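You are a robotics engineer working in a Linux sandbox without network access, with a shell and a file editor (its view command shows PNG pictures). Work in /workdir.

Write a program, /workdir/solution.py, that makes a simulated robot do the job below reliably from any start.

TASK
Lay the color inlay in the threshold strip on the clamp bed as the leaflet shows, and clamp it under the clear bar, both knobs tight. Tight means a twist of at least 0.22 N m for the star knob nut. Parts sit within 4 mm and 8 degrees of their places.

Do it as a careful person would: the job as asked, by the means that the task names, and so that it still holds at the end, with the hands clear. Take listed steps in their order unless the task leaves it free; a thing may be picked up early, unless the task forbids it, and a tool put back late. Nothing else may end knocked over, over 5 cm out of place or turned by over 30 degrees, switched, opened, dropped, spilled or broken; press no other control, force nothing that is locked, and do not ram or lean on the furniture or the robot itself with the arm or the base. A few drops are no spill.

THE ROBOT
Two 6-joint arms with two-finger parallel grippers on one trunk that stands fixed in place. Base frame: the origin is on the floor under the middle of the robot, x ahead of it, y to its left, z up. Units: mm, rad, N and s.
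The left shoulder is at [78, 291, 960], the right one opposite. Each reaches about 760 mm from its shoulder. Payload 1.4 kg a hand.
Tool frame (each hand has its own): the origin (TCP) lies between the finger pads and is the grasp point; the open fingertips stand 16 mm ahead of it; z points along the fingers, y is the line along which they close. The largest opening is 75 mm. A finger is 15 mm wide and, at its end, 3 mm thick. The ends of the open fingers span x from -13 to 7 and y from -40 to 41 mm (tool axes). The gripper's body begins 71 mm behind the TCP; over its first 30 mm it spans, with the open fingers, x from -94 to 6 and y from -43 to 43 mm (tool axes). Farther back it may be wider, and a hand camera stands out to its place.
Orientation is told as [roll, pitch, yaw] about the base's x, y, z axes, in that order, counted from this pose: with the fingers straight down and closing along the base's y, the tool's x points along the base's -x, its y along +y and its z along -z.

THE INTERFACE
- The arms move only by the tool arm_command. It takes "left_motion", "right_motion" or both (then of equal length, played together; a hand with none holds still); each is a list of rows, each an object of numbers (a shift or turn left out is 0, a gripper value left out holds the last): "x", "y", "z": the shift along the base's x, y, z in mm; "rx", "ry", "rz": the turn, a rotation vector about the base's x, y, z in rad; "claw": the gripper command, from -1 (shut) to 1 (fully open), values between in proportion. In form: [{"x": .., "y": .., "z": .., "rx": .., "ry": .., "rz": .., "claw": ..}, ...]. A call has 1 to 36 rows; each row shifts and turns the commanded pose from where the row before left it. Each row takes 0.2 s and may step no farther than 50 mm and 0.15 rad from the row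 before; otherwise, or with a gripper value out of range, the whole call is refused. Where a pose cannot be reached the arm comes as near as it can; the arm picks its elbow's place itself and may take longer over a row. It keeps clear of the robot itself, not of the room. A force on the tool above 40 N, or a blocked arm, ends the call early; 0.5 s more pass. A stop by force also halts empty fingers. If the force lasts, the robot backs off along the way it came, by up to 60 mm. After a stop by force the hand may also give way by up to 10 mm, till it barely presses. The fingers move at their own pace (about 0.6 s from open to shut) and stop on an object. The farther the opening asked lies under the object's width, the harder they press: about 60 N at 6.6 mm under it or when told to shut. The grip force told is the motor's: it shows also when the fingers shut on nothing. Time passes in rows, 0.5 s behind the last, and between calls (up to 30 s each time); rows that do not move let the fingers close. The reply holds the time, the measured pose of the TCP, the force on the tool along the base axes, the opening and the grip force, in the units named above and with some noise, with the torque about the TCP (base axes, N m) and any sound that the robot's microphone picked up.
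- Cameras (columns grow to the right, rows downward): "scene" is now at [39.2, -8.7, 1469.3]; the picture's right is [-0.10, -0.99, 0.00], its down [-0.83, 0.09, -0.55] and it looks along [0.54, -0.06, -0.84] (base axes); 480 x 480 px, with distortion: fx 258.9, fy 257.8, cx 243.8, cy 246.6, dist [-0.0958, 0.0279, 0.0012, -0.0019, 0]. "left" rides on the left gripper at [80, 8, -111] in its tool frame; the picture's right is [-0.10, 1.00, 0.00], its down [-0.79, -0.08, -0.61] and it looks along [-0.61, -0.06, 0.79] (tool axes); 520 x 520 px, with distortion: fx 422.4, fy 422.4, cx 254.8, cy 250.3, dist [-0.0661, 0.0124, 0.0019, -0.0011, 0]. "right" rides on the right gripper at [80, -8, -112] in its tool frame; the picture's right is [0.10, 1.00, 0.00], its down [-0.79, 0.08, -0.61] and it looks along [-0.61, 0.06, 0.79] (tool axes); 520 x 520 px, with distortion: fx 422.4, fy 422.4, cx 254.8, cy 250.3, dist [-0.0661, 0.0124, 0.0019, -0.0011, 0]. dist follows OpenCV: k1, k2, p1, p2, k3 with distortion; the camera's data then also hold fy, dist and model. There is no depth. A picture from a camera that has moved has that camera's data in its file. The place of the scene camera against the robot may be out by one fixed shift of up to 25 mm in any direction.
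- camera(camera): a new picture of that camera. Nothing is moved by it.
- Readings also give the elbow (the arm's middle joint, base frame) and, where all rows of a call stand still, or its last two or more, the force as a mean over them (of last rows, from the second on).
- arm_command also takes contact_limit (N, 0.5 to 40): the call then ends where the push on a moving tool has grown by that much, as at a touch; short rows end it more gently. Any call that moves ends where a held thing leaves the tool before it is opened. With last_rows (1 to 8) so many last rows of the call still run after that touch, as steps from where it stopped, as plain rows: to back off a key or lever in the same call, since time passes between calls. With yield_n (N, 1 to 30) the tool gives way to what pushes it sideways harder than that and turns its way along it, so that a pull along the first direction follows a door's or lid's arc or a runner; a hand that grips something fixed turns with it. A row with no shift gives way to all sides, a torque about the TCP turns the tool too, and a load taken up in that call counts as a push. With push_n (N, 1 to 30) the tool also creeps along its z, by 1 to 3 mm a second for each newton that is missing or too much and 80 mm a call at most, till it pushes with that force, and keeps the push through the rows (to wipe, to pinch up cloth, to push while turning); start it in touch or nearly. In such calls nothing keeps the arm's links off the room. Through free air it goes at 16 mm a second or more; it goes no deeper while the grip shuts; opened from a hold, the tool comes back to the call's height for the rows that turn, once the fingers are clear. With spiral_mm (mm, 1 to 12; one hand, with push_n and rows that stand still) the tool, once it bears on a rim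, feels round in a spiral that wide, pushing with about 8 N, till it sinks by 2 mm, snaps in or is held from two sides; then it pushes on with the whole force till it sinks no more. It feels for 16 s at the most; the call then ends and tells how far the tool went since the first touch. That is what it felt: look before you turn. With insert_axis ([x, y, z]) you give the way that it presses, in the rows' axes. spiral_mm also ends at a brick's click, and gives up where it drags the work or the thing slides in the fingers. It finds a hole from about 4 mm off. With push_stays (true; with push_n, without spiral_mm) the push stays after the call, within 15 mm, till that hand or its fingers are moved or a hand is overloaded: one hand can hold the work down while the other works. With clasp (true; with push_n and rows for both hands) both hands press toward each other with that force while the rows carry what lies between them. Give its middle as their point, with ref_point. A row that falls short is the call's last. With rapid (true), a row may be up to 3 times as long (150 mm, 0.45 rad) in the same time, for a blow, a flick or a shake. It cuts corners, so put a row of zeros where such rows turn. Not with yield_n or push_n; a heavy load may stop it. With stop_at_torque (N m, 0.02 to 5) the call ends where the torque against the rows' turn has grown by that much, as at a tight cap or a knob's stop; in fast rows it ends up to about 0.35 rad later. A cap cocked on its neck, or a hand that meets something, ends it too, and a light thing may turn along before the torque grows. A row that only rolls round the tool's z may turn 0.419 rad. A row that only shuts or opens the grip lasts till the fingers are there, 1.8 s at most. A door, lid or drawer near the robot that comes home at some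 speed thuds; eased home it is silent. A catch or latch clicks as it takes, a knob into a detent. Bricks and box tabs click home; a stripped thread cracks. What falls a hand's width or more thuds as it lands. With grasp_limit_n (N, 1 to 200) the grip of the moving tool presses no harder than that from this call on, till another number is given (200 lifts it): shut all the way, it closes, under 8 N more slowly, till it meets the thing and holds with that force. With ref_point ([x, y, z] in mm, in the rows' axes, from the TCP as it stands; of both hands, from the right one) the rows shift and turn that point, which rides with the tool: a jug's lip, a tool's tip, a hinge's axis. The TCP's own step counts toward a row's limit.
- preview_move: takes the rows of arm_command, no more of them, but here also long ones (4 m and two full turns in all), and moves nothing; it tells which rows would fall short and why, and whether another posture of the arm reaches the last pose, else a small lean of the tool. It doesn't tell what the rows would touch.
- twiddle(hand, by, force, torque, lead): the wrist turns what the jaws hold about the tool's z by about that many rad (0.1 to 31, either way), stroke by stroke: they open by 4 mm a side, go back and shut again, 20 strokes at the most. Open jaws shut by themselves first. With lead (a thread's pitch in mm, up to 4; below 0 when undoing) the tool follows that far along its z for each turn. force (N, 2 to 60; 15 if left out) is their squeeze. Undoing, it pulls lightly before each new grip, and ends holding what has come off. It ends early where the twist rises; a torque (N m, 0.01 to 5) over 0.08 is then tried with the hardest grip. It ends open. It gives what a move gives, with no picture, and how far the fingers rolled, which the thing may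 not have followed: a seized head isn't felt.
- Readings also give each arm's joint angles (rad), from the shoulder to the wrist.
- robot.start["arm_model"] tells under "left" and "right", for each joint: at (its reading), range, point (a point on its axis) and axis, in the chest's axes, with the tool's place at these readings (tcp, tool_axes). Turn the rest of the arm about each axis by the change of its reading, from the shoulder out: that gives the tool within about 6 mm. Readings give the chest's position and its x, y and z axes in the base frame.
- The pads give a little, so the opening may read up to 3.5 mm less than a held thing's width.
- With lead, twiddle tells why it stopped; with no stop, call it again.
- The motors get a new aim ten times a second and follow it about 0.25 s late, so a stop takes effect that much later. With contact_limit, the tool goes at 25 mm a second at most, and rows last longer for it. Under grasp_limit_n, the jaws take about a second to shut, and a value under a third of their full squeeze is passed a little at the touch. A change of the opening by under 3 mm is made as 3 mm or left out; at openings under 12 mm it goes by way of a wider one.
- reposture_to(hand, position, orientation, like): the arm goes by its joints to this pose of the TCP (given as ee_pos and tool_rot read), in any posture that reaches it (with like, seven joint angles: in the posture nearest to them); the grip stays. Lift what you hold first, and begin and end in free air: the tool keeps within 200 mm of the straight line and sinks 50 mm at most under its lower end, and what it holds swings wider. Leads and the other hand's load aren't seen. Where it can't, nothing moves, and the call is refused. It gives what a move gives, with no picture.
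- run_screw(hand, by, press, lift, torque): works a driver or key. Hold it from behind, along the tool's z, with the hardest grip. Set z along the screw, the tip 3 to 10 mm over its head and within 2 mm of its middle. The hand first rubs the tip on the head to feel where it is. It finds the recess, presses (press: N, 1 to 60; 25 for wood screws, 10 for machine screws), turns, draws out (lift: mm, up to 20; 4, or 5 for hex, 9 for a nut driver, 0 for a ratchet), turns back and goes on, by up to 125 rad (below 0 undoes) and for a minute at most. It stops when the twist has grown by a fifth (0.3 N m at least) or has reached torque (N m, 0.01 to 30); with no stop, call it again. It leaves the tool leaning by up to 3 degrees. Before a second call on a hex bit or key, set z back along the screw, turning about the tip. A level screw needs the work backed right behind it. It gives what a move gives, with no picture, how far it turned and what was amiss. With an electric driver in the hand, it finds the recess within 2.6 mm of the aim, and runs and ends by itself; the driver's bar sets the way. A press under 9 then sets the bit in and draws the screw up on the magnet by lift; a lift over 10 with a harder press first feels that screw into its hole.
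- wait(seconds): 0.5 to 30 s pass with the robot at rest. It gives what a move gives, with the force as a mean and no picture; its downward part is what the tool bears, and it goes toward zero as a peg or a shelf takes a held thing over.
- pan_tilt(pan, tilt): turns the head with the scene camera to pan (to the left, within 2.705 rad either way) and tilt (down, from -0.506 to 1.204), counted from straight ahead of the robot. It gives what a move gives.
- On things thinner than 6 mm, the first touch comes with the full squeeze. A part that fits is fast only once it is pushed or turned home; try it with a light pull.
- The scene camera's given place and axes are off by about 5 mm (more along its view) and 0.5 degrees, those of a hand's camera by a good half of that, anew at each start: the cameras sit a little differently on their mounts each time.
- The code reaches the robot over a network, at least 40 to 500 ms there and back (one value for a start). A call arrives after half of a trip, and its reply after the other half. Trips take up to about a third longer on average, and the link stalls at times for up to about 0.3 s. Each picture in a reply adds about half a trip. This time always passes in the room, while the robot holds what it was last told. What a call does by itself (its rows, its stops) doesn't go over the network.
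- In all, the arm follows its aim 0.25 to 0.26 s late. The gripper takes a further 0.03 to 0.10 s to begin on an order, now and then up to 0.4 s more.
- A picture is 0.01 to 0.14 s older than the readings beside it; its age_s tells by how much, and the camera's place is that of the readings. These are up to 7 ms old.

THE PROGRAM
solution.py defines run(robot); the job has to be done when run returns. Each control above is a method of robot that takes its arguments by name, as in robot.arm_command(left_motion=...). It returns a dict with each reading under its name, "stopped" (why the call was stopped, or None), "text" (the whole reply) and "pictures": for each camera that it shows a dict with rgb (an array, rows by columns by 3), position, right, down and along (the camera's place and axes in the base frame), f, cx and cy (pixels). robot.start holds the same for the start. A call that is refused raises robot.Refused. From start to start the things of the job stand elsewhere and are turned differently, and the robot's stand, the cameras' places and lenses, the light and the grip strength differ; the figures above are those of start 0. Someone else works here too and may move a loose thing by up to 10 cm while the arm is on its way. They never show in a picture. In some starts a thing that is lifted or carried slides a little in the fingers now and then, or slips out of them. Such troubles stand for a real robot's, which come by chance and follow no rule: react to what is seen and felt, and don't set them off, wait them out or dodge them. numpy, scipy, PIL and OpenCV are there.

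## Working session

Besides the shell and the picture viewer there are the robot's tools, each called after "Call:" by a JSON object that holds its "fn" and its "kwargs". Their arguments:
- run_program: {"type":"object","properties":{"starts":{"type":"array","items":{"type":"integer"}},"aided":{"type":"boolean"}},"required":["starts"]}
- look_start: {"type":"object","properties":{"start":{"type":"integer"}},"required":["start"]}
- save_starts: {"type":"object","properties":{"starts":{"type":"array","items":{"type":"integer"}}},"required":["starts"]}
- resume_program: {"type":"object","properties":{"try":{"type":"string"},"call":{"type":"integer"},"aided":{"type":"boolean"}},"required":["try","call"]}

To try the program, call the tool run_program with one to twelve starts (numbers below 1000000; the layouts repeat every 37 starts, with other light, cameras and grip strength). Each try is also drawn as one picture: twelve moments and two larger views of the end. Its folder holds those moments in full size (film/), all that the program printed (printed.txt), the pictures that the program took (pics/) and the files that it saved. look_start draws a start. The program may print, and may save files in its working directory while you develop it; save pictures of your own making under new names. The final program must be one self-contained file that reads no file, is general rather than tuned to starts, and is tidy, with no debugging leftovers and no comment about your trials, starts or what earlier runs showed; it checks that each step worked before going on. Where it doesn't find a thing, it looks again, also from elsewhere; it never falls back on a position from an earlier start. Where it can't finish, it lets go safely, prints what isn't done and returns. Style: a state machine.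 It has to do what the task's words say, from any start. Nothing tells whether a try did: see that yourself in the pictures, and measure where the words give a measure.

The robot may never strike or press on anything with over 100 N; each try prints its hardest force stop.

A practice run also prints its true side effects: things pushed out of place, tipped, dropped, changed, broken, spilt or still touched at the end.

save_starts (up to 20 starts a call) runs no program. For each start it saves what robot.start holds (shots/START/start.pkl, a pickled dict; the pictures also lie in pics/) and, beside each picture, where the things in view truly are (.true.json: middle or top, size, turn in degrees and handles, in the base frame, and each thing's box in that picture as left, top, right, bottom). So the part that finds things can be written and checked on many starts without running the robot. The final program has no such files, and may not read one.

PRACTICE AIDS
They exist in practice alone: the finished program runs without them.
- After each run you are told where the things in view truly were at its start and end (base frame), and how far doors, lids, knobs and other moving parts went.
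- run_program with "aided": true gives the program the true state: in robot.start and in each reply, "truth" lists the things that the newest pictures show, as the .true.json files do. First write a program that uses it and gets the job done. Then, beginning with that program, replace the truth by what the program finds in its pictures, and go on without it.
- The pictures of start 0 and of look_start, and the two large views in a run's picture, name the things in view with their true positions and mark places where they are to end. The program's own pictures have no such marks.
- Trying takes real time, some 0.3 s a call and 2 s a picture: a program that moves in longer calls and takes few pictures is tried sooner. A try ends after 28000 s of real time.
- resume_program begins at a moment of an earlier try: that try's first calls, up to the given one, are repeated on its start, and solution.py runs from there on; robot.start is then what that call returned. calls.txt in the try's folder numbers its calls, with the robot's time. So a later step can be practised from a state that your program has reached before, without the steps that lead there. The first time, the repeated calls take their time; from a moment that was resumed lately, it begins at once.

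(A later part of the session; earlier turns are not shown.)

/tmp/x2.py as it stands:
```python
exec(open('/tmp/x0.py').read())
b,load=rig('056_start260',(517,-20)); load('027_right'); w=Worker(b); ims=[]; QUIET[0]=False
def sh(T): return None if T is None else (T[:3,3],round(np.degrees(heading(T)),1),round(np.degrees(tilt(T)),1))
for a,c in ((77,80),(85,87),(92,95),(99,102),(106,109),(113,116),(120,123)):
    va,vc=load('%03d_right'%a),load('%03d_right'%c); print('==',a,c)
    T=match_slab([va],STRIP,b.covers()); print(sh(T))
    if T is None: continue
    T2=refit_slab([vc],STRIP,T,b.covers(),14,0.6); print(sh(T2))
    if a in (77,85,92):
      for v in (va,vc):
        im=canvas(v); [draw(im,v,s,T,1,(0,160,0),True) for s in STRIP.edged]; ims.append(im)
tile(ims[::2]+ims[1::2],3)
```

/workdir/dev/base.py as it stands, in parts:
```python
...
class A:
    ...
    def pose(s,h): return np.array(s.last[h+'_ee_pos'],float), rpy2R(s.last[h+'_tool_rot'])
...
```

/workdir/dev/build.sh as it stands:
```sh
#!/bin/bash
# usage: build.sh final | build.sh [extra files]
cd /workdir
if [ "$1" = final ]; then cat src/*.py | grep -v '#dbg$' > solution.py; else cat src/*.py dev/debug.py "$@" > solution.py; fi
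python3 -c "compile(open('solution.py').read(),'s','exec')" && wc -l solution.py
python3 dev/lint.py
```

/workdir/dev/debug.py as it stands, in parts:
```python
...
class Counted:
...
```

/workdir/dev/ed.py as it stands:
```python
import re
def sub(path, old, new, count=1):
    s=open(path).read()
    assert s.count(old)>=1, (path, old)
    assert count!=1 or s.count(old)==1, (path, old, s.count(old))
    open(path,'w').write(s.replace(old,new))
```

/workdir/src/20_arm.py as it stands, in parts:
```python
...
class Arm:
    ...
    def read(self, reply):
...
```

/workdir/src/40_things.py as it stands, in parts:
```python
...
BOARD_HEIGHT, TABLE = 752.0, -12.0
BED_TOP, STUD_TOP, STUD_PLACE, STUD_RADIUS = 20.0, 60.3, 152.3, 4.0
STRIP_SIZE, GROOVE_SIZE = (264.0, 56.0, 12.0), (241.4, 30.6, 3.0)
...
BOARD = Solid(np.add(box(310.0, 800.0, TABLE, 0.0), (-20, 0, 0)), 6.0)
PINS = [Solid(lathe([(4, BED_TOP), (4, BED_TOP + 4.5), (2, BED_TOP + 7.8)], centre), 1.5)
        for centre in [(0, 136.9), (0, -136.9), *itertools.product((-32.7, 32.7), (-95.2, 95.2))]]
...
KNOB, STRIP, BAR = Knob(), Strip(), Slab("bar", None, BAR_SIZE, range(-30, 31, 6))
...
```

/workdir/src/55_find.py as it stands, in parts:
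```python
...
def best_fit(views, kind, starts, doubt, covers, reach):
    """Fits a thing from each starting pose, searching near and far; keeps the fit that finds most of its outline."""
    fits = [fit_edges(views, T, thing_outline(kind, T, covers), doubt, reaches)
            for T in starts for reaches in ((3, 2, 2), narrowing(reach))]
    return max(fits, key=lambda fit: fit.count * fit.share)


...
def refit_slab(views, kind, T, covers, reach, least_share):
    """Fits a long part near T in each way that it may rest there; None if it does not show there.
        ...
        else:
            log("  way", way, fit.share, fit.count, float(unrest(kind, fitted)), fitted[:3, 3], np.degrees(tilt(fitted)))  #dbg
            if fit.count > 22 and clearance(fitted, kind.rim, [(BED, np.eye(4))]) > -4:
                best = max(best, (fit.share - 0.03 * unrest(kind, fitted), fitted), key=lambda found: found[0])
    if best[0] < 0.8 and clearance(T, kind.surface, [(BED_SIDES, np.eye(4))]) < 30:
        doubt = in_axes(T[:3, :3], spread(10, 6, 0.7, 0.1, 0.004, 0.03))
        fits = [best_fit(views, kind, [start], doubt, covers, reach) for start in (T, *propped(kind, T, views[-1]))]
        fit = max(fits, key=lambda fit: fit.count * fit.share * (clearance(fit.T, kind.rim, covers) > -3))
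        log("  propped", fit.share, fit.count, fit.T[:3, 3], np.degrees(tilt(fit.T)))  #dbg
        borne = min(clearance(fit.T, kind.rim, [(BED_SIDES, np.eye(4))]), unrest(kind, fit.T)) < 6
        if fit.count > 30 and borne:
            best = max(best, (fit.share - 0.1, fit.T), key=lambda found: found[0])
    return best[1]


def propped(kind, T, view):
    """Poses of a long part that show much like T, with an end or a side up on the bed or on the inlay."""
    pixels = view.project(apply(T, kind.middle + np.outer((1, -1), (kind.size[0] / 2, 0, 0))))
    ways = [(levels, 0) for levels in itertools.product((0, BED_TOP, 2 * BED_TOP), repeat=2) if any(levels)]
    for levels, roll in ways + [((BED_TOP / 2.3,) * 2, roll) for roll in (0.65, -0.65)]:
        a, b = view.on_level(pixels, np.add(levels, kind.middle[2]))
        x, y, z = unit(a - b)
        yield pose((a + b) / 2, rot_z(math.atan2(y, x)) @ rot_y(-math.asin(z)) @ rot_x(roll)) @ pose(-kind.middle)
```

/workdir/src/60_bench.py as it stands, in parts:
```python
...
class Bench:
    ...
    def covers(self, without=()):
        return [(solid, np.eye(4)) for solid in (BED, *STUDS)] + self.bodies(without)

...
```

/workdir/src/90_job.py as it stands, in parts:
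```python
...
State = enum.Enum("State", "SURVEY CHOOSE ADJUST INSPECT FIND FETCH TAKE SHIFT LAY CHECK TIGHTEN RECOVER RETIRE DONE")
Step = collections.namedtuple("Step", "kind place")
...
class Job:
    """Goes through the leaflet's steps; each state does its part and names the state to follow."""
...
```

View /tmp/m.png

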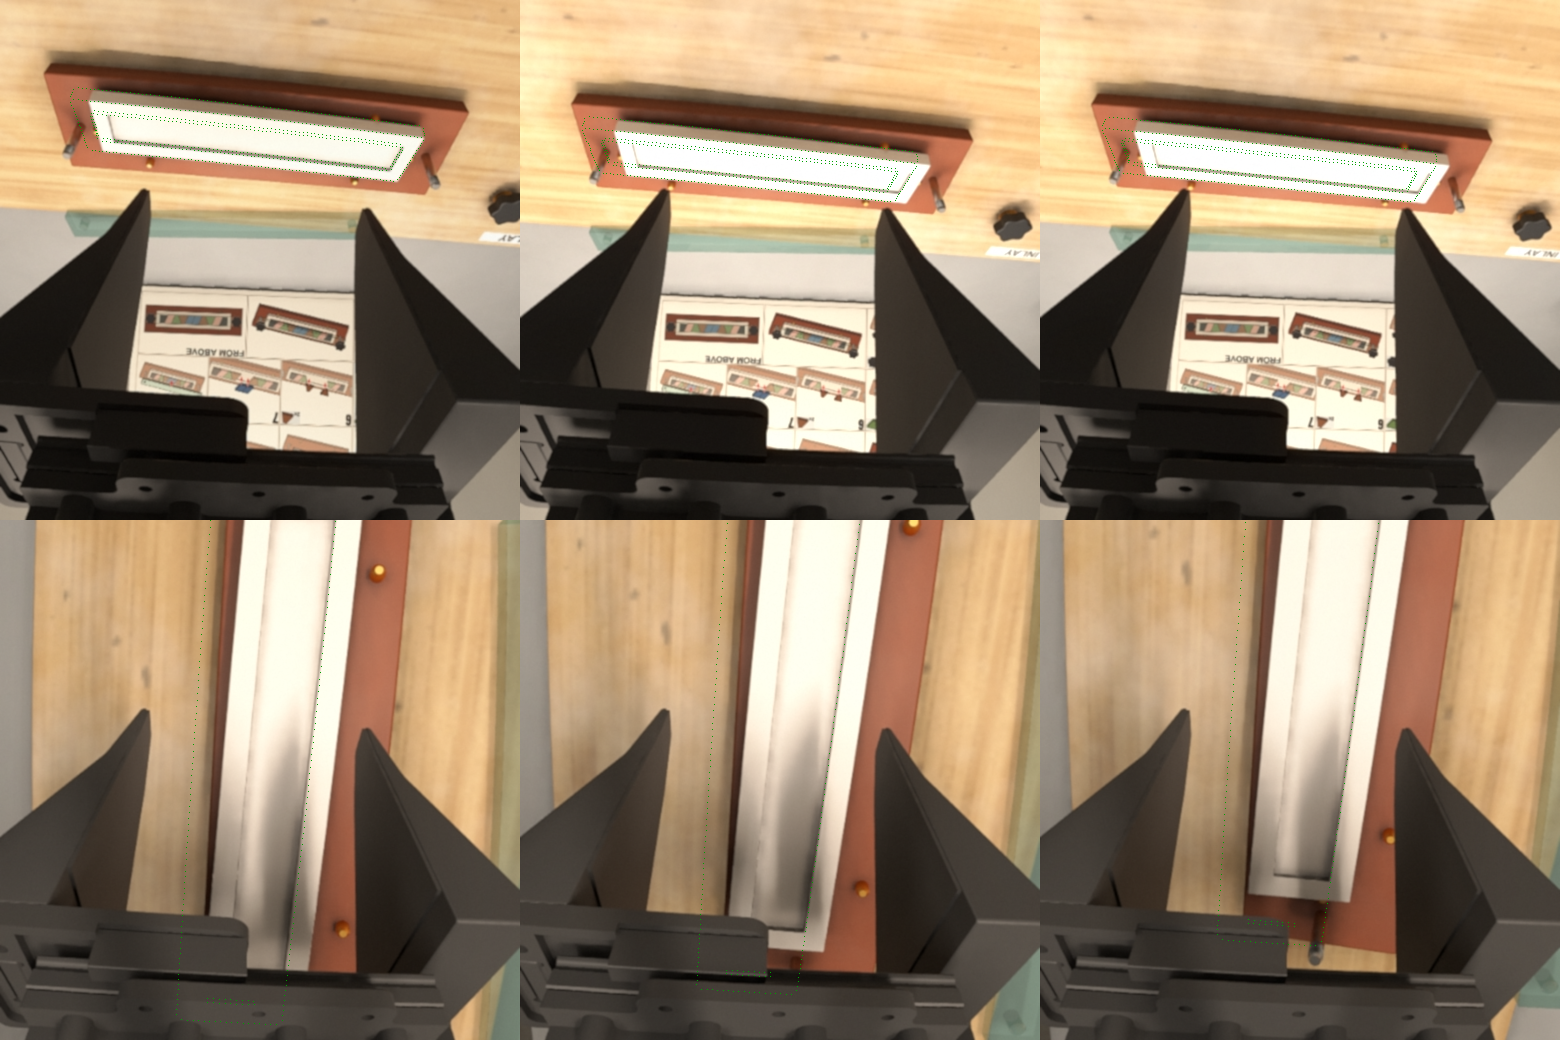

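```bash
cd /workdir && python3 - <<'E'
exec(open('dev/ed.py').read())
sub('src/40_things.py', "BED_TOP, STUD_TOP, STUD_PLACE, STUD_RADIUS = 20.0, 60.3, 152.3, 4.0", "BED_TOP, PIN_TOP, STUD_TOP, STUD_PLACE, STUD_RADIUS = 20.0, 27.8, 60.3, 152.3, 4.0")
sub('src/40_things.py', "(2, BED_TOP + 7.8)]", "(2, PIN_TOP)]")
sub('src/55_find.py', '''with an end or a side up on the bed or on the inlay."""''', '''with an end or a side up on the bed, its pins or the inlay."""''')
sub('src/55_find.py', """    ways = [(levels, 0) for levels in itertools.product((0, BED_TOP, 2 * BED_TOP), repeat=2) if any(levels)]
    for levels, roll in ways + [((BED_TOP / 2.3,) * 2, roll) for roll in (0.65, -0.65)]:
""", """    tops = (0, BED_TOP, PIN_TOP if kind is STRIP else 2 * BED_TOP)
    ways = [(levels, 0) for levels in itertools.product(tops, repeat=2) if any(levels)]
    ways += [((BED_TOP / 2.3,) * 2, roll) for roll in (0.65, -0.65)]
    ways += [(((BED_TOP + PIN_TOP) / 2,) * 2, roll) for roll in (0.15, -0.15) if kind is STRIP]
    for levels, roll in ways:
""")
sub('src/55_find.py', """        log("  propped",""", """        slid = best_fit(views, kind, fit.T @ pose(np.outer((-20, -10, 10, 20), (1, 0, 0))), doubt, covers, reach)
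        fit = slid if slid.share > fit.share + 0.04 and slid.count > fit.count else fit
        log("  propped",""")
E
cat >> /tmp/x2.py <<'E'
v=load('142_right'); print('142',sh(refit_slab([v],STRIP,T2 if T2 is not None else T,b.covers(),14,0.6)))
E
time python3 /tmp/x2.py | grep -v "way 0"
```

```text
== 77 80
slab strip 1.63 1.53 [ 15. -12.]
  propped 0.86 494 [-11.2  -0.1  25.2] 7.97
(array([-11.2,  -0.1,  25.2]), np.float64(88.7), np.float64(8.0))
  propped 0.96 291 [-8.9 -0.3 26.8] 4.7
(array([-8.9, -0.3, 26.8]), np.float64(88.3), np.float64(4.7))
== 85 87
slab strip 1.58 1.53 [ 18. -15.]
  propped 0.86 494 [-10.7   0.1  24.8] 7.65
(array([-10.7,   0.1,  24.8]), np.float64(88.7), np.float64(7.7))
  propped 0.95 291 [-8.9  0.6 25.1] 5.56
(array([-8.9,  0.6, 25.1]), np.float64(88.2), np.float64(5.6))
== 92 95
slab strip 1.59 1.53 [ 18. -15.]
  propped 0.86 493 [-12.8   0.2  27.1] 8.18
(array([-12.8,   0.2,  27.1]), np.float64(88.6), np.float64(8.2))
  propped 0.85 264 [-10.8   3.2  27.3] 9.98
(array([-10.8,   3.2,  27.3]), np.float64(88.4), np.float64(10.0))
== 99 102
slab strip 1.54 1.53 [18. 21.]
  propped 0.86 491 [-10.8  -0.3  24.9] 7.65
(array([-10.8,  -0.3,  24.9]), np.float64(88.8), np.float64(7.7))
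  propped 0.93 282 [-8.9  0.9 25.4] 5.56
(array([-8.9,  0.9, 25.4]), np.float64(88.3), np.float64(5.6))
== 106 109
slab strip 1.6 1.53 [ 18. -15.]
  propped 0.86 493 [-10.8   0.1  24.9] 7.65
(array([-10.8,   0.1,  24.9]), np.float64(88.7), np.float64(7.6))
  propped 0.9 288 [-8.8  0.6 25.3] 5.93
(array([-8.8,  0.6, 25.3]), np.float64(88.3), np.float64(5.9))
== 113 116
slab strip 1.6 1.53 [ 18. -15.]
  propped 0.87 498 [-10.9   0.1  25. ] 7.85
(array([-10.9,   0.1,  25. ]), np.float64(88.7), np.float64(7.9))
  propped 0.88 253 [-8.8  0.9 25.3] 5.34
(array([-8.8,  0.9, 25.3]), np.float64(88.3), np.float64(5.3))
== 120 123
slab strip 1.55 1.53 [18. 21.]
  propped 0.87 496 [-10.8  -0.2  24.9] 7.73
(array([-10.8,  -0.2,  24.9]), np.float64(88.7), np.float64(7.7))
  propped 0.93 293 [-9.  -0.7 25.1] 5.61
(array([-9. , -0.7, 25.1]), np.float64(88.2), np.float64(5.6))
  propped 0.5 59 [-11.8  -2.   19.7] 0.36
142 None
real	0m15.976s
user	0m15.912s
sys	0m0.071s
```

View /tmp/m.png

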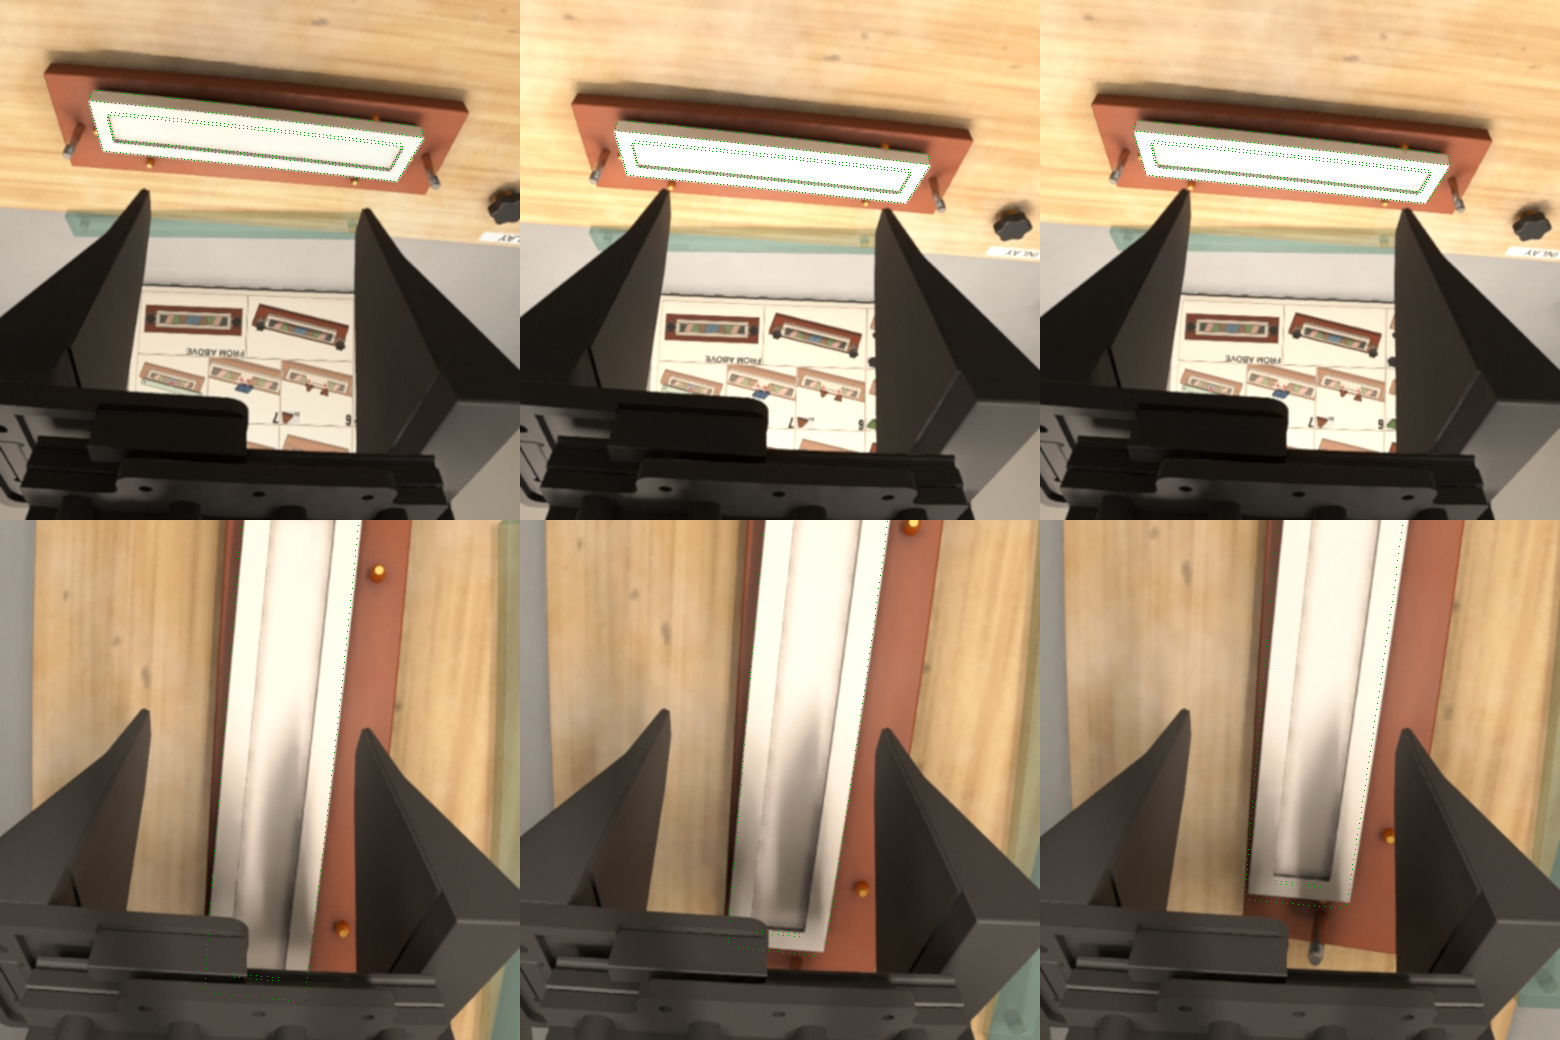

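```bash
cd /workdir && ls && ls bak && diff <(cat bak/17/final_solution.py) solution.py | head -5; dev/build.sh final; python3 dev/lint.py solution.py u; awk 'length>120' solution.py | wc -l; wc -l solution.py; diff bak/17/final_solution.py solution.py
```

```text
bak
dev
pics
runs
shots
solution.py
src
start0
01
02
03
04
05
06
07
08_topdrag
09
10
11
12
13
14
15
16
17
2890 solution.py
unused def choose
unused def adjust
unused def inspect
unused def find
unused def fetch
unused def lay
unused def check
unused def tighten
unused def recover
unused def retire
unused local outside in alike
0
2890 solution.py
659c659
< BED_TOP, STUD_TOP, STUD_PLACE, STUD_RADIUS = 20.0, 60.3, 152.3, 4.0
---
> BED_TOP, PIN_TOP, STUD_TOP, STUD_PLACE, STUD_RADIUS = 20.0, 27.8, 60.3, 152.3, 4.0
671c671
< PINS = [Solid(lathe([(4, BED_TOP), (4, BED_TOP + 4.5), (2, BED_TOP + 7.8)], centre), 1.5)
---
> PINS = [Solid(lathe([(4, BED_TOP), (4, BED_TOP + 4.5), (2, PIN_TOP)], centre), 1.5)
1286a1287,1288
>         slid = best_fit(views, kind, fit.T @ pose(np.outer((-20, -10, 10, 20), (1, 0, 0))), doubt, covers, reach)
>         fit = slid if slid.share > fit.share + 0.04 and slid.count > fit.count else fit
1294c1296
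<     """Poses of a long part that show much like T, with an end or a side up on the bed or on the inlay."""
---
>     """Poses of a long part that show much like T, with an end or a side up on the bed, its pins or the inlay."""
1296,1297c1298,1302
<     ways = [(levels, 0) for levels in itertools.product((0, BED_TOP, 2 * BED_TOP), repeat=2) if any(levels)]
<     for levels, roll in ways + [((BED_TOP / 2.3,) * 2, roll) for roll in (0.65, -0.65)]:
---
>     tops = (0, BED_TOP, PIN_TOP if kind is STRIP else 2 * BED_TOP)
>     ways = [(levels, 0) for levels in itertools.product(tops, repeat=2) if any(levels)]
>     ways += [((BED_TOP / 2.3,) * 2, roll) for roll in (0.65, -0.65)]
>     ways += [(((BED_TOP + PIN_TOP) / 2,) * 2, roll) for roll in (0.15, -0.15) if kind is STRIP]
>     for levels, roll in ways:
```

```bash
cd /workdir && mkdir -p bak/18 && cp -r src dev bak/18/ 2>/dev/null; cp solution.py bak/18/final_solution.py; ls dev; cat src/90_job.py
```

```text
_e.py
_snap.py
_stop.py
_stop2.py
armfit.py
barmc.py
barreach.py
base.py
bedfit.py
bedgeo.py
body.py
build.sh
bundle.py
cam.py
checks.py
clreach.py
col2.py
col3.py
crop.py
debug.py
det1.py
det2.py
dims.py
ed.py
fake.py
fingerfit.py
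fric.py
fric2.py
handview.py
heldset.py
kin.py
kin2.py
laystat.py
lib.py
lint.py
plan1.py
replay.py
sheet.py
snap.py
stiff.py
t_checks.py
t_clasp.py
t_droop.py
t_first.py
t_fric.py
t_hand.py
t_held.py
t_held2.py
t_knob.py
t_knob2.py
t_knob3.py
t_lash.py
t_lean.py
t_noise.py
t_perch.py
t_perch2.py
t_perch3.py
t_perch4.py
t_rad.py
t_room.py
t_seat.py
t_seat2.py
t_side.py
t_slid.py
t_stiff.py
t_survey.py
t_tow.py
x_bar.py
x_drop.py
x_exp.py
x_seat.py
x_watch.py


# ----------------------------------------------------------------- the state machine

State = enum.Enum("State", "SURVEY CHOOSE ADJUST INSPECT FIND FETCH TAKE SHIFT LAY CHECK TIGHTEN RECOVER RETIRE DONE")
Step = collections.namedtuple("Step", "kind place")
STEPS = [Step(STRIP, 0), *(Step(piece, place) for piece in PIECES for place in (0, 1)),
         Step(BAR, 0), Step(KNOB, 0), Step(KNOB, 1)]
ROW = [Step(piece, 0) for piece in PIECES] + [Step(piece, 1) for piece in reversed(PIECES)]
MOST_SETBACKS, MOST_GRIPS, MOST_TOWS, MOST_SLIDES, EASY = 8, 14, 10, 12, 6.0


class Job:
    """Goes through the leaflet's steps; each state does its part and names the state to follow."""

    def __init__(self, robot):
        self.robot = robot
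        self.bench = Bench(robot)
        self.worker = Worker(self.bench)
        self.done, self.surveyed, self.inspected, self.tight = {}, False, False, False
        self.step = self.thing = self.planner = self.arm = self.sliding = self.trouble = None
        self.setbacks, self.grips, self.slides = (collections.Counter() for _ in range(3))
        self.tows, self.jams = 0, []

    def run(self, state=State.SURVEY):
        while state is not State.DONE:
            snapshot(self, state)  #dbg
            log("STATE", state.name, self.step and (self.step.kind.name, self.step.place), CALLS())  #dbg
            try:
                state = getattr(self, state.name.lower())()
            except (Setback, self.robot.Refused, ValueError, IndexError, TypeError, RuntimeError) as trouble:
                self.trouble = trouble
                isinstance(trouble, Setback) or log("CRASH", __import__("traceback").format_exc())  #dbg
                log("SETBACK", trouble)  #dbg
                state = State.DONE if state is State.RETIRE else State.RECOVER
        left = [f"laying a {step.kind.name}" for step in STEPS if step not in self.done]
        left += [f"bringing a {piece.kind.name} to its place" for piece in self.bench.inlaid()
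                 if abs(piece.gap - piece.kind.own_gap) > 4]
        left += ["tightening the knobs"] * (not self.tight)
        print(f"Not done: {', '.join(left)} ({self.trouble})." if left else "The inlay is laid and clamped.")

    def survey(self):
        self.bench.survey()
        self.surveyed = True
        return State.CHOOSE

    def choose(self):
        """Takes up the first step that is not done, with the loose thing nearest to its place."""
        self.done = {step: thing for step, thing in self.done.items() if thing.laid}
        step = next((step for step in STEPS if step not in self.done), None)
        if step is None:
            self.step = None
            return State.TIGHTEN
        self.sliding = self.to_slide(step)
        if self.sliding and self.slides[step] < MOST_SLIDES:
            self.slides[step] += 1
            return State.ADJUST
        goal = self.worker.place_of(*step)

        def remoteness(thing):
            place = thing.last_place if thing.T is None else thing.middle
            return 400 if place is None else abs(place[1] - 3 * goal[1, 3])

        if step != self.step:
            self.step = step
            self.thing = min((thing for thing in self.bench.all_of(step.kind) if not thing.laid), key=remoteness)
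            self.planner = Planner(self.bench, self.thing, goal)
        return State.FIND

    def to_slide(self, step):
        """The laid piece that has to be slid before the step, with the gap that it is to have; or None.

        A piece that goes in between two others needs all the groove's slack. Before the bar, that is shared out again.
        """
        wanted = dict.fromkeys(ROW[4:6], PIECES[-1].own_gap - 0.3) if step.kind is BAR else {}
        if step in ROW:
            k = ROW.index(step)
            wanted = {ROW[j]: SLACK * (ROW[j].place == (j < k)) for j in (k - 1, k + 1) if 0 <= j < len(ROW)}
        if not wanted or any(other not in self.done for other in wanted):
            return None
        pairs = [(self.done[other], gap) for other, gap in wanted.items()]
        piece, gap = max(pairs, key=lambda pair: abs(pair[0].gap - pair[1]))
        return (piece, gap) if abs(max(piece.gap, 0) - gap) > 1.4 else None

    def adjust(self):
        piece, gap = self.sliding
        self.inspected = False
        if not self.worker.check_piece(self.worker.slide(piece, gap), piece):
            piece.forget()
            self.step = None
            raise Setback(f"the {piece.kind.name} has left its seat")
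        return State.CHOOSE

    def inspect(self):
        """Looks the whole inlay over before it is covered; a piece that has left its seat is to be laid again."""
        for place in (0, 1):
            pieces = [self.done[Step(kind, place)] for kind in PIECES]
            point = np.mean([piece.middle for piece in pieces], axis=0)
            view = self.bench.look_at(self.bench.nearest_arm(point), point, 230, 0.0, 0.4)
            if view is None:
                raise Setback("the inlay cannot be looked over")
            self.worker.fit_inlay(view)
            for piece in [piece for piece in pieces if not self.worker.shows_seated(piece, view)]:
                if not self.worker.piece_is_seated(piece, view):
                    piece.forget()
            if all(piece.laid for piece in pieces):
                pieces[-1].gap = max(piece.gap for piece in pieces)
        if not all(thing.laid for thing in self.done.values()):
            raise Setback("a piece has left its seat")
        self.inspected = True
        return State.CHOOSE

    def find(self):
        self.bench.search([self.thing], self.thing.last_place)
        if self.thing.T is None:
            raise Setback(f"a {self.thing.kind.name} cannot be found")
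        return State.FETCH if self.thing.kind is BAR else State.TAKE

    def fetch(self):
        """One hand takes the bar where it lies, or both bring it to the front; from far behind, it is towed first.

        The hands pass close over the inlay, so that is looked over between these moves, unless the bar lies on it.
        """
        if not self.inspected and self.thing.middle[2] < BED_TOP:
            return State.INSPECT
        self.inspected = False
        plan, behind = self.planner.pick(), self.thing.middle[0] > 50
        if plan and not behind:
            return State.TAKE
        grip_cost, clasp = plan.cost if plan else np.inf, Clasp(self.bench, self.planner)
        cost = min(grip_cost, clasp.cost)
        if behind and cost > EASY + 3 * len(self.jams) and self.tows < MOST_TOWS:
            tow = Tow(self.bench, self.thing, cost > 16, self.jams)
            if tow.cost < cost + EASY:
                self.tows += 1
                tow.draw()
                return State.FIND
        if grip_cost <= clasp.cost + 0.5:
            return State.TAKE
        clasp.carry()
        return State.FIND

    def take(self):
        self.grips[self.step] += 1
        self.arm = self.worker.take(self.planner)
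        cost = self.planner.laying(self.arm, self.arm.in_hand[None])[0][0]
        log("  laying cost", cost)  #dbg
        return State.LAY if cost < (6 if self.grips[self.step] < 3 else np.inf) else State.SHIFT

    def shift(self):
        """The grip will not do for laying the thing: it is put down where a better one can be had."""
        if self.grips[self.step] > MOST_GRIPS:
            raise Setback(f"no grip will do for laying the {self.thing.kind.name}")
        self.worker.put_aside(self.arm, self.planner)
        return State.FIND

    def lay(self):
        goal = self.planner.laying(self.arm, self.arm.in_hand[None])[1][0]
        if self.step.kind is STRIP:
            self.worker.lay_slab(self.arm, goal, 8)
        elif self.step.kind is BAR:
            self.worker.lay_slab(self.arm, goal, STUD_TOP - goal[2, 3])
        elif self.step.kind is KNOB:
            self.worker.start_knob(self.arm, goal)
        else:
            self.worker.lay_piece(self.arm, goal)
        return State.CHECK

    def check(self):
        if self.step.kind is STRIP:
            in_place = self.worker.fit_inlay(self.bench.look(self.arm)).share > 0.7
        elif self.step.kind is BAR:
            in_place = self.worker.bar_is_seated(self.thing)
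        elif self.step.kind is KNOB:
            in_place = self.worker.knob_is_on(self.bench.look(self.arm), self.thing)
        else:
            self.thing.seat, self.thing.laid = self.step.kind.seats[self.step.place], True
            in_place = self.worker.check_piece(self.arm, self.thing)
        if not in_place:
            if self.step.kind is not BAR:
                self.thing.forget()
            raise Setback(f"the {self.thing.kind.name} does not lie in its place")
        self.thing.laid, self.done[self.step] = True, self.thing
        return State.CHOOSE

    def tighten(self):
        """Takes the knobs in turn. The first to bear levers the bar up against the other, so it is eased again."""
        left, right = (Screw(self.bench, self.done[Step(KNOB, place)]) for place in (0, 1))
        if left.level > Screw.NEARLY_DOWN:
            left.turn_down(Screw.NEARLY_DOWN, Screw.SNUG)
        for screw, torque, back in ((right, Screw.SNUG, STROKE), (left, Screw.FIRM, 0), (right, Screw.FIRM, 0),
                                    (left, Screw.FIRM, 0)):
            if not screw.turn_down(Screw.LOWEST, torque, back):
                screw.knob.laid = False
                raise Setback("a knob turns without getting tight")
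        self.tight = True
        return State.RETIRE

    def recover(self):
        """Empties the hands and has another go at the step, unless it has failed too often."""
        self.setbacks[self.step] += 1
        if self.setbacks[self.step] > MOST_SETBACKS + 2:
            return State.RETIRE
        for arm in sorted(self.bench.arms, key=lambda arm: bool(arm.held)) if self.surveyed else ():
            if arm.held:
                self.bench.use(arm)
            self.worker.back_off(arm)
            if arm.held:
                self.worker.put_aside(arm, self.planner)
        if self.setbacks[self.step] > MOST_SETBACKS:
            return State.RETIRE
        return State.CHOOSE if self.surveyed else State.SURVEY

    def retire(self):
        for arm in self.bench.arms:
            if arm.held:
                self.worker.set_down(arm)
        for arm in self.bench.arms:
            self.bench.park(arm)
        return State.DONE


def run(robot):
    Job(robot).run()
```

```bash
cd /workdir && ls runs | tail -12; sed -n 40,70p runs/056_start260/calls.txt | cut -c1-160; cat dev/build.sh
```

```text
055_start233
055_start237
056_start260
056_start263
056_start267
056_start270
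056_start271
056_start273
056_start277
056_start282
056_start285
056_start293
40 102.5 s arm_command
41 103.7 s arm_command
42 106.7 s arm_command
43 107.0 s camera
44 110.3 s arm_command
45 114.9 s arm_command
46 115.1 s camera
47 115.6 s camera
48 120.7 s arm_command
49 121.9 s arm_command
50 126.5 s arm_command
51 127.7 s arm_command
52 129.0 s arm_command
53 130.2 s arm_command
54 131.4 s arm_command
55 134.2 s arm_command
56 135.9 s arm_command
57 140.3 s arm_command
58 140.6 s camera
59 147.1 s arm_command
60 147.4 s camera
61 149.4 s arm_command
62 150.6 s arm_command
63 155.4 s arm_command
64 155.7 s camera
65 162.2 s arm_command
66 162.5 s camera
67 164.6 s arm_command
68 165.8 s arm_command
69 170.5 s arm_command
70 170.8 s camera
#!/bin/bash
# usage: build.sh final | build.sh [extra files]
cd /workdir
if [ "$1" = final ]; then cat src/*.py | grep -v '#dbg$' > solution.py; else cat src/*.py dev/debug.py "$@" > solution.py; fi
python3 -c "compile(open('solution.py').read(),'s','exec')" && wc -l solution.py
python3 dev/lint.py
```

```bash
cd /workdir && sed -n 1,140p src/60_bench.py; cat dev/_stop.py dev/_stop2.py; cat dev/debug.py
```

```text
# ----------------------------------------------------------------- the bench

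PARKED = np.array([-0.85, 0.08, 1.65, 1.35, math.pi / 2, -0.5])
FIRST_LOOKS = [((0, -20, 10), 430, 0, 0.3), ((0, -100, 10), 260, -1.2, 0.2), ((0, -100, 10), 250, 1.6, 0.5),
               ((-130, -40, 0), 380, 0, 0), ((130, -70, 0), 380, 0, 0.3), ((-110, -330, 0), 380, 0, 0),
               ((60, -330, 0), 380, 0, 0.1)]
SIGHT_LINE = unit([0.0, -0.28, 1.0])
TABLE_TOP = Solid(box(3000, 3000, -100, TABLE), 1e3)
LEAFLET = Solid([(x, y, z) for x, z in ((229, -60), (290, 280), (500, 280), (500, -60)) for y in (-330, 330)], 1e3)
TUB = Solid(np.add(box(240, 200, TABLE, 70), (175, 558, 0)), 1e3)
BED_SIDES = Solid(box(96, 344, -50, 50), 1e3)
STUD_ROOM = [(Solid(box(12, 12, 0, STUD_TOP), 1e3), pose((0, y, 0))) for y in (STUD_PLACE, -STUD_PLACE)]
FIXED = [(solid, np.eye(4)) for solid in (TABLE_TOP, LEAFLET, TUB, BOARD, BED)] + STUD_ROOM


def finger_points(opening):
    points = []
    for z in (FINGER_LENGTH, 12, 6, 0, -7, -15, -25, -36, -47, -54, -70):
        far = np.interp(z, (-54, -47, -36, 12.4, FINGER_LENGTH), (-93, -70, -52, -7.5, -6.5))
        thick = np.interp(z, (-54, -12, 13, FINGER_LENGTH), (25, 7.6, 3.3, 2.6))
        across = np.linspace(far, FINGER_EDGE, int((FINGER_EDGE - far) / 9) + 2)
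        points += [(x, y, z) for x in across for y in (0, thick)]
    return np.vstack(both_fingers(points, opening))


def camera_points(arm):
    return apply(arm.mount, np.stack(grid([-15, -5, 5, 15], [-15, -5, 5, 15], [2, -12, -25]), axis=1))


def hand_points(arm, opening):
    """Points on the hand's surface, in the tool frame."""
    body = np.stack(grid(np.linspace(-94, 6, 10), np.linspace(-43, 43, 9), [-71]), axis=1)
    back = np.stack(grid([-95, -44, 7], [-43, 0, 43], [-95]), axis=1)
    wrist = np.stack(grid([-74, -44, -14], [-30, 0, 30], [-120, -145, -170, -200]), axis=1)
    bracket = between((0, 0, -119), (60, 0, -119), np.linspace(0, 1, 7))
    return np.vstack([finger_points(opening), body, back, wrist, camera_points(arm), bracket])


def clearance(poses, points, obstacles):
    """For each pose of a cloud of points, its least distance from the obstacles."""
    placed = [(apply(T, solid.corners), solid.planes @ inverse(T), solid.fillet) for solid, T in obstacles]

    def least_gaps(some):
        cloud, least = apply(some, points), np.full(len(some), 60.0)
        low, high = cloud.min(axis=(0, 1)) - 60, cloud.max(axis=(0, 1)) + 60
        for corners, planes, fillet in placed:
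            if np.all(corners.max(axis=0) > low) and np.all(corners.min(axis=0) < high):
                gaps = (planes[:, :3] @ cloud.reshape(-1, 3).T + planes[:, 3:]).max(axis=0) - fillet
                least = np.minimum(least, gaps.reshape(len(some), -1).min(axis=1))
        return least

    return in_batches(least_gaps, poses, 2 + 30000 // len(points))


def drooping(in_hand, points):
    """Points of a held thing, its longer end sunk as far as it may come to hang in a grip off its middle."""
    grip = inverse(in_hand)[0, 3]
    return points - np.outer(0.003 * np.maximum(grip * (grip - points[:, 0]), 0), UP)


def redness(colour):
    return np.log((colour[..., 0] + 4) / (colour[..., 1] + 4))


def warmth(colour):
    return np.log((colour[..., 0] + 4) / (colour[..., 2] + 4))


class Bench:
    """The board with its bed and loose things, as far as they are known, and the arms over it."""

    def __init__(self, robot):
        self.robot = robot
        self.arms = [Arm(robot, "left"), Arm(robot, "right")]
        self.things = [Thing(kind) for kind in (STRIP, *PIECES, *PIECES, BAR, KNOB, KNOB)]
        self.bed_redness, self.light = {}, {}

    def all_of(self, kind):
        return [thing for thing in self.things if thing.kind is kind]

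    def inlaid(self):
        return [thing for thing in self.things if thing.laid and thing.kind in PIECES]

    def bodies(self, without=()):
        return [(solid, thing.T) for thing in self.things for solid in thing.kind.solids
                if thing.T is not None and thing not in without]

    def obstacles(self, without=()):
        return FIXED + self.bodies(without)

    def fixture_outline(self, camera):
        least_red = self.bed_redness[camera]

        def bed(inside, outside):
            red = redness(inside)
            return logistic(15 * (red - least_red)) * logistic(20 * (red - redness(outside) - 0.12))

        def board(inside, outside):
            warmer = warmth(inside) - warmth(outside)
            return logistic(25 * (warmer - 0.12)) * logistic(15 * (least_red - redness(inside)))

        def outline(view, eye, reach):
            parts = [(BED, bed, 1.5), (BOARD, board, 3.0)]
            if reach < 5 and np.linalg.norm(eye) < 450:
                parts += [(solid, None, 1.5) for solid in PINS + STUDS]
            covers = self.covers()
            for solid, likeness, margin in parts:
                points, tangents, out = edge_points(solid, eye)
                keep = view.is_free(view.project(points))
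                others = [cover for cover in covers if cover[0] is not solid and (likeness or cover[0] is not BED)]
                keep[keep] = unhidden(points[keep], eye, others, margin, margin + 2)
                yield points[keep], tangents[keep], out[keep], likeness

        return outline

    def search_bed(self, view, camera, T, doubt):
        """Finds the bed from afar as the red patch of the right shape."""
        red = redness(cv2.blur(view.image, (3, 3))) * (view.image[..., 0] > 60)
        found = []
        for least_red in (0.22, 0.28, 0.34, 0.40, 0.46, 0.52):
            for blob in blobs(view, red > least_red, 600)[:3]:
                start = T
                if camera == "scene":
                    start = pose(view.on_level([blob.middle], BOARD_HEIGHT)[0], T[:3, :3])
                rough, cost = blob.fit(BED.corners * 1.01, start, doubt)
                if cost < 60:
                    self.bed_redness[camera] = float(np.median(red[blob.mask > 0])) - 0.13
                    fit = fit_edges([view], rough, self.fixture_outline(camera), doubt, (6, 4, 2, 2), start)
                    found.append((fit.count, self.bed_redness[camera], fit))
        if not found or max(f[0] for f in found) < 80:
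            return None
        _, self.bed_redness[camera], fit = max(found, key=lambda f: f[0])
        return fit

    def find_bed(self):
        """Places the robot against the bench with the head's camera."""
        for head in (None, (0.0, 0.95), (0.35, 0.9), (-0.35, 0.9), (0.0, 0.7)):
            if head:

_choose=Job.choose
Job.choose=lambda self: State.DONE if Step(BAR,0) in self.done else _choose(self)

_take=Job.take
Job.take=lambda self: State.DONE if self.step.kind is BAR else _take(self)


import pickle, time as _time
VIEWS = []
_LOG = []
np.set_printoptions(precision=1, suppress=True, linewidth=200)
def log(*a):
    if not _LOG: _LOG.append(open("dbg.txt", "w"))
    print(*[round(float(x), 2) if isinstance(x, (float, np.floating)) else x for x in a], file=_LOG[0], flush=True)
def tilt(T): return math.acos(np.clip(T[2, 2], -1, 1))
def show(x):
    return np.r_[x[:3], np.degrees(x[3:])]
def record(view, name, arm=None):
    d = dict(name=name, rgb=view.image.astype(np.uint8), T=view.T.copy(), told=view.told, focal=view.focal, centre=view.centre, dist=view.dist, free=np.packbits(view.free))
    if arm is not None:
        d.update(tool=arm.tool, mount=arm.mount, opening=arm.opening, q=arm.q, base=arm.model.base, pinned=view.pinned)
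    view.index = len(VIEWS)
    VIEWS.append(None)
    with open("views.pkl", "ab") as f: pickle.dump(d, f)
TAG=['']
def trace(arm, r):
    if not hasattr(arm,'aim'): return
    n=arm.name
    d=dict(name=n, tag=TAG[0], call=_N[0], aim=arm.aim, q=arm.q, j=np.delete(r[n+'_joint angles'],2), sag=arm.lag.sag, drag=arm.lag.drag, friction=arm.lag.friction, F=np.array(r[n+'_wrist_force']), M=arm.moment, opening=arm.opening, tool=arm.tool, text=r['text'] if TAG[0] else '')
    with open("trace.pkl","ab") as f: pickle.dump(d,f)
def describe(T):
    y=T[:3,1]; yaw=np.arctan2(-y[0],y[1]); roll=np.arcsin(y[2]); z=(rot_z(yaw)@rot_x(roll)).T@T[:3,2]
    return 'y%d l%d r%d'%tuple(np.rint(np.degrees([yaw,np.arctan2(-z[0],-z[2]),roll])))

_N=[0,0.0]
import resource
def CALLS(): return "call %d t=%d" % tuple(_N) + " cpu=%d rss=%d" % (_time.process_time(), resource.getrusage(resource.RUSAGE_SELF).ru_maxrss/1024)
class Counted:
    def __init__(self, robot): self._r=robot; self.start=robot.start; self.Refused=robot.Refused
    def __getattr__(self, name):
        def f(**k):
            r=getattr(self._r,name)(**k); _N[0]+=1; _N[1]=r.get("t",_N[1])
            if r.get("sound") or "sound" in r["text"].lower() and "none" not in r["text"].lower().split("sound")[1][:12]: log("   SOUND", r["text"].lower().split("sound")[1][:90].replace("\n"," | "))
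            odd=[l for l in r["text"].split("\n") if l and not l.startswith(("t:","left_","right_","chest","head","left joints","right joints","stops so far","stopped in"))]
            if odd and name=="arm_command": log("   TEXT",odd)
            if r.get("stopped"): log("   STOPPED", r["stopped"])
            return r
        return f
def run(robot):
    Job(Counted(robot)).run()

def snapshot(job, state):
    if state.name not in ("CHOOSE","LAY","TAKE","FETCH","RECOVER","FIND","TIGHTEN"): return
    b=job.bench; ix=lambda t: None if t is None else b.things.index(t)
    d=dict(state=state.name, inspected=job.inspected, red=b.bed_redness, light=b.light, things=[{k:v for k,v in t.__dict__.items() if k!="kind"} for t in b.things],
           done=[(STEPS.index(s),ix(t)) for s,t in job.done.items()], step=job.step and STEPS.index(job.step), thing=ix(job.thing), arm=job.arm and job.arm.name,
           arms=[dict(model=a.model.__dict__, lag=a.lag.__dict__, held=ix(a.held), own={k:v for k,v in a.__dict__.items() if k not in("robot","model","lag","held")}) for a in b.arms])
    with open("snaps.pkl","ab") as f: pickle.dump((_N[0],d),f)
def restore(robot, blob):
    import base64, zlib
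    n,d=pickle.loads(zlib.decompress(base64.b64decode(blob))); _N[0]=n
    robot=Counted(robot); st=dict(robot.start); st["pictures"]={k:robot._r.camera(camera=k)["pictures"][k] for k in ("left","right")}; robot.start=st; _N[0]+=2
    job=Job(robot); b=job.bench; b.bed_redness,b.light=d["red"],d.get("light") or {k:(w,w@TINT-0.02,240.) for k,w in d["wood"].items()}
    for t,x in zip(b.things,d["things"]): t.__dict__.update(x)
    for a,x in zip(b.arms,d["arms"]):
        a.model.__dict__.update(x["model"]); a.lag.__dict__.update(x["lag"]); a.__dict__.update(x["own"]); a.held=None if x["held"] is None else b.things[x["held"]]
        if a.name==d["arm"]: job.arm=a
    job.surveyed=True; job.inspected=d.get("inspected",True)
    job.done={STEPS[s]:b.things[t] for s,t in d["done"]}
    for s,t in job.done.items():
        if s.kind is STRIP: t.T=pose(t.T[:3,3],rot_z(heading(t.T)))
        if s.kind in PIECES: t.seat=s.kind.seats[s.place]; t.T=job.worker.strip.T@t.in_strip
    if d["step"] is not None:
        job.step=STEPS[d["step"]]; job.thing=b.things[d["thing"]]; job.planner=Planner(b,job.thing,job.worker.place_of(*job.step))
    return job, State[d["state"]]
PEEK=[False]
def peek(bench, arm):
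    if not PEEK[0]: return
    r=bench.robot.camera(camera=arm.name); v=View(r["pictures"][arm.name]); v.T=arm.tool@arm.mount; v.pinned=False; record(v,arm.name,arm)
    log("  peek",len(VIEWS)-1,[(t["centre"],t["yaw"],t["tilt"]) for t in r.get("truth",[]) if "bar" in t["name"]])
```

```bash
cd /workdir && sed -n 140,215p src/60_bench.py; sed -n 1,60p src/20_arm.py | head -5; grep -n "robot.start" src/*.py
cat > dev/_perch.py <<'EOF'

_choose=Job.choose
Job.choose=lambda self: State.RETIRE if Step(STRIP,0) in self.done else _choose(self)
def run(robot):
    robot=Counted(robot); st=dict(robot.start)
    st["pictures"]={k:robot._r.camera(camera=k)["pictures"][k] for k in ("left","right","scene")}; robot.start=st
    Job(robot).run()
EOF
dev/build.sh dev/_perch.py
```

```text
            if head:
                self.robot.pan_tilt(pan=head[0], tilt=head[1])
            view = View(self.robot.camera(camera="scene")["pictures"]["scene"])
            record(view, "scene")  #dbg
            fit = self.search_bed(view, "scene", np.eye(4), spread(40, 40, 15, 0.012, 0.012, 0.15))
            if fit and fit.share > 0.65:
                log("bed", fit.T[:3, 3], np.degrees(heading(fit.T)), fit.share, fit.count, self.bed_redness)  #dbg
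                place = pose([*fit.T[:2, 3], (fit.T[2, 3] + BOARD_HEIGHT) / 2], rot_z(heading(fit.T)))
                for arm in self.arms:
                    arm.model = Calibration(arm.side, inverse(place))
                return
        raise Setback("the clamp bed is not in sight")

    def survey(self):
        """Teaches each arm where it truly is, and finds the loose things."""
        for arm in self.arms:
            mount, share = find_mount(arm, self.robot.start["pictures"][arm.name])
            if share > 0.4:
                arm.mount = mount
            start = arm.q
            arm.sweep(lambda shares: between(start, PARKED, shares))
        self.find_bed()
        views = []
        for arm in self.arms:
            for (x, y, z), away, yaw, slant in FIRST_LOOKS:
                view = self.look_at(arm, (x, y * arm.side, z), away, yaw * arm.side, slant)
                if view is not None:
                    self.notice(view)
                    views.append(view)
        for kind in (STRIP, BAR):
            self.all_of(kind)[0].T = match_slab([view for view in views if view.wood is not None], kind, self.covers())
        self.search(self.things, None, views, rounds=1)

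    def look(self, arm):
        """A picture from the hand, its place pinned down by the bed and board where they show."""
        view = View(self.robot.camera(camera=arm.name)["pictures"][arm.name])
        arm.model.last_miss = np.eye(4)
        hide_fingers(view, arm)
        view.T = arm.tool @ arm.mount
        self.carry(arm)
        to_origin = np.eye(6)
        to_origin[:3, 3:] = np.cross(np.eye(3), arm.tool[:3, 3])
        doubt = 2 * to_origin @ arm.model.doubt(arm.q) @ to_origin.T
        if arm.name in self.bed_redness:
            fit = self.follow_bed(view, arm.name, doubt)
        else:
            fit = self.search_bed(view, arm.name, np.eye(4), doubt)
        view.pinned, before = fit is not None and fit.count >= 25 and fit.share > 0.55, arm.tool  #dbg
        if fit is not None and fit.count >= 25 and fit.share > 0.55:
            view.T = inverse(fit.T) @ view.T
            arm.model.learn(arm.q, view.T @ inverse(arm.mount), to_origin.T @ fit.information @ to_origin)
            self.carry(arm)
        self.weigh_light(view, arm.name)
        log("look", len(VIEWS), arm.name, fit and (round(fit.share, 2), fit.count), "at", arm.tool[:3, 3], "moved", show(offset(arm.tool, before)))  #dbg
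        record(view, arm.name, arm)  #dbg
        return view

    def covers(self, without=()):
        return [(solid, np.eye(4)) for solid in (BED, *STUDS)] + self.bodies(without)

    def in_sight(self, view, points, without=()):
        seen = view.is_free(view.project(points))
        seen[seen] = unhidden(points[seen], view.T[:3, 3], self.covers(without), 2.0, 0.0)
        return seen

    def weigh_light(self, view, camera):
        """Takes the board's wood as the picture's measure of colour, or else that of the last picture."""
        pixels = view.project(BARE_WOOD[self.in_sight(view, BARE_WOOD)])
        if len(pixels) > 25:
            wood = view.sample(pixels[None])[0]
            self.light[camera] = (np.median(hues(wood), axis=0), np.percentile(hues(wood) @ TINT, 30),
                                  0.94 * np.percentile(wood[:, 0], 95))
        view.wood, view.untinted, view.glare = self.light.get(camera, (None, 0.0, 255.0))

    def follow_bed(self, view, camera, doubt):
        """Finds the bed and the board near where the arm's model puts them."""


# ----------------------------------------------------------------- the arms

UPPER_ARM, FOREARM, FOREARM_BEND = 264.0, math.hypot(245, 60), math.atan2(60, 245)
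src/20_arm.py:224:        self.q = np.delete(robot.start[name + "_joint angles"], 2)
src/20_arm.py:225:        self.read(robot.start)
src/20_arm.py:227:        self.told_mount = inverse(forward(self.side, self.q)) @ View(robot.start["pictures"][name]).told
src/60_bench.py:156:            mount, share = find_mount(arm, self.robot.start["pictures"][arm.name])
3012 solution.py
unknown attribute model __dict__ 2991
unknown attribute lag __dict__ 2991
unknown attribute model __dict__ 2982
unknown attribute lag __dict__ 2982
```

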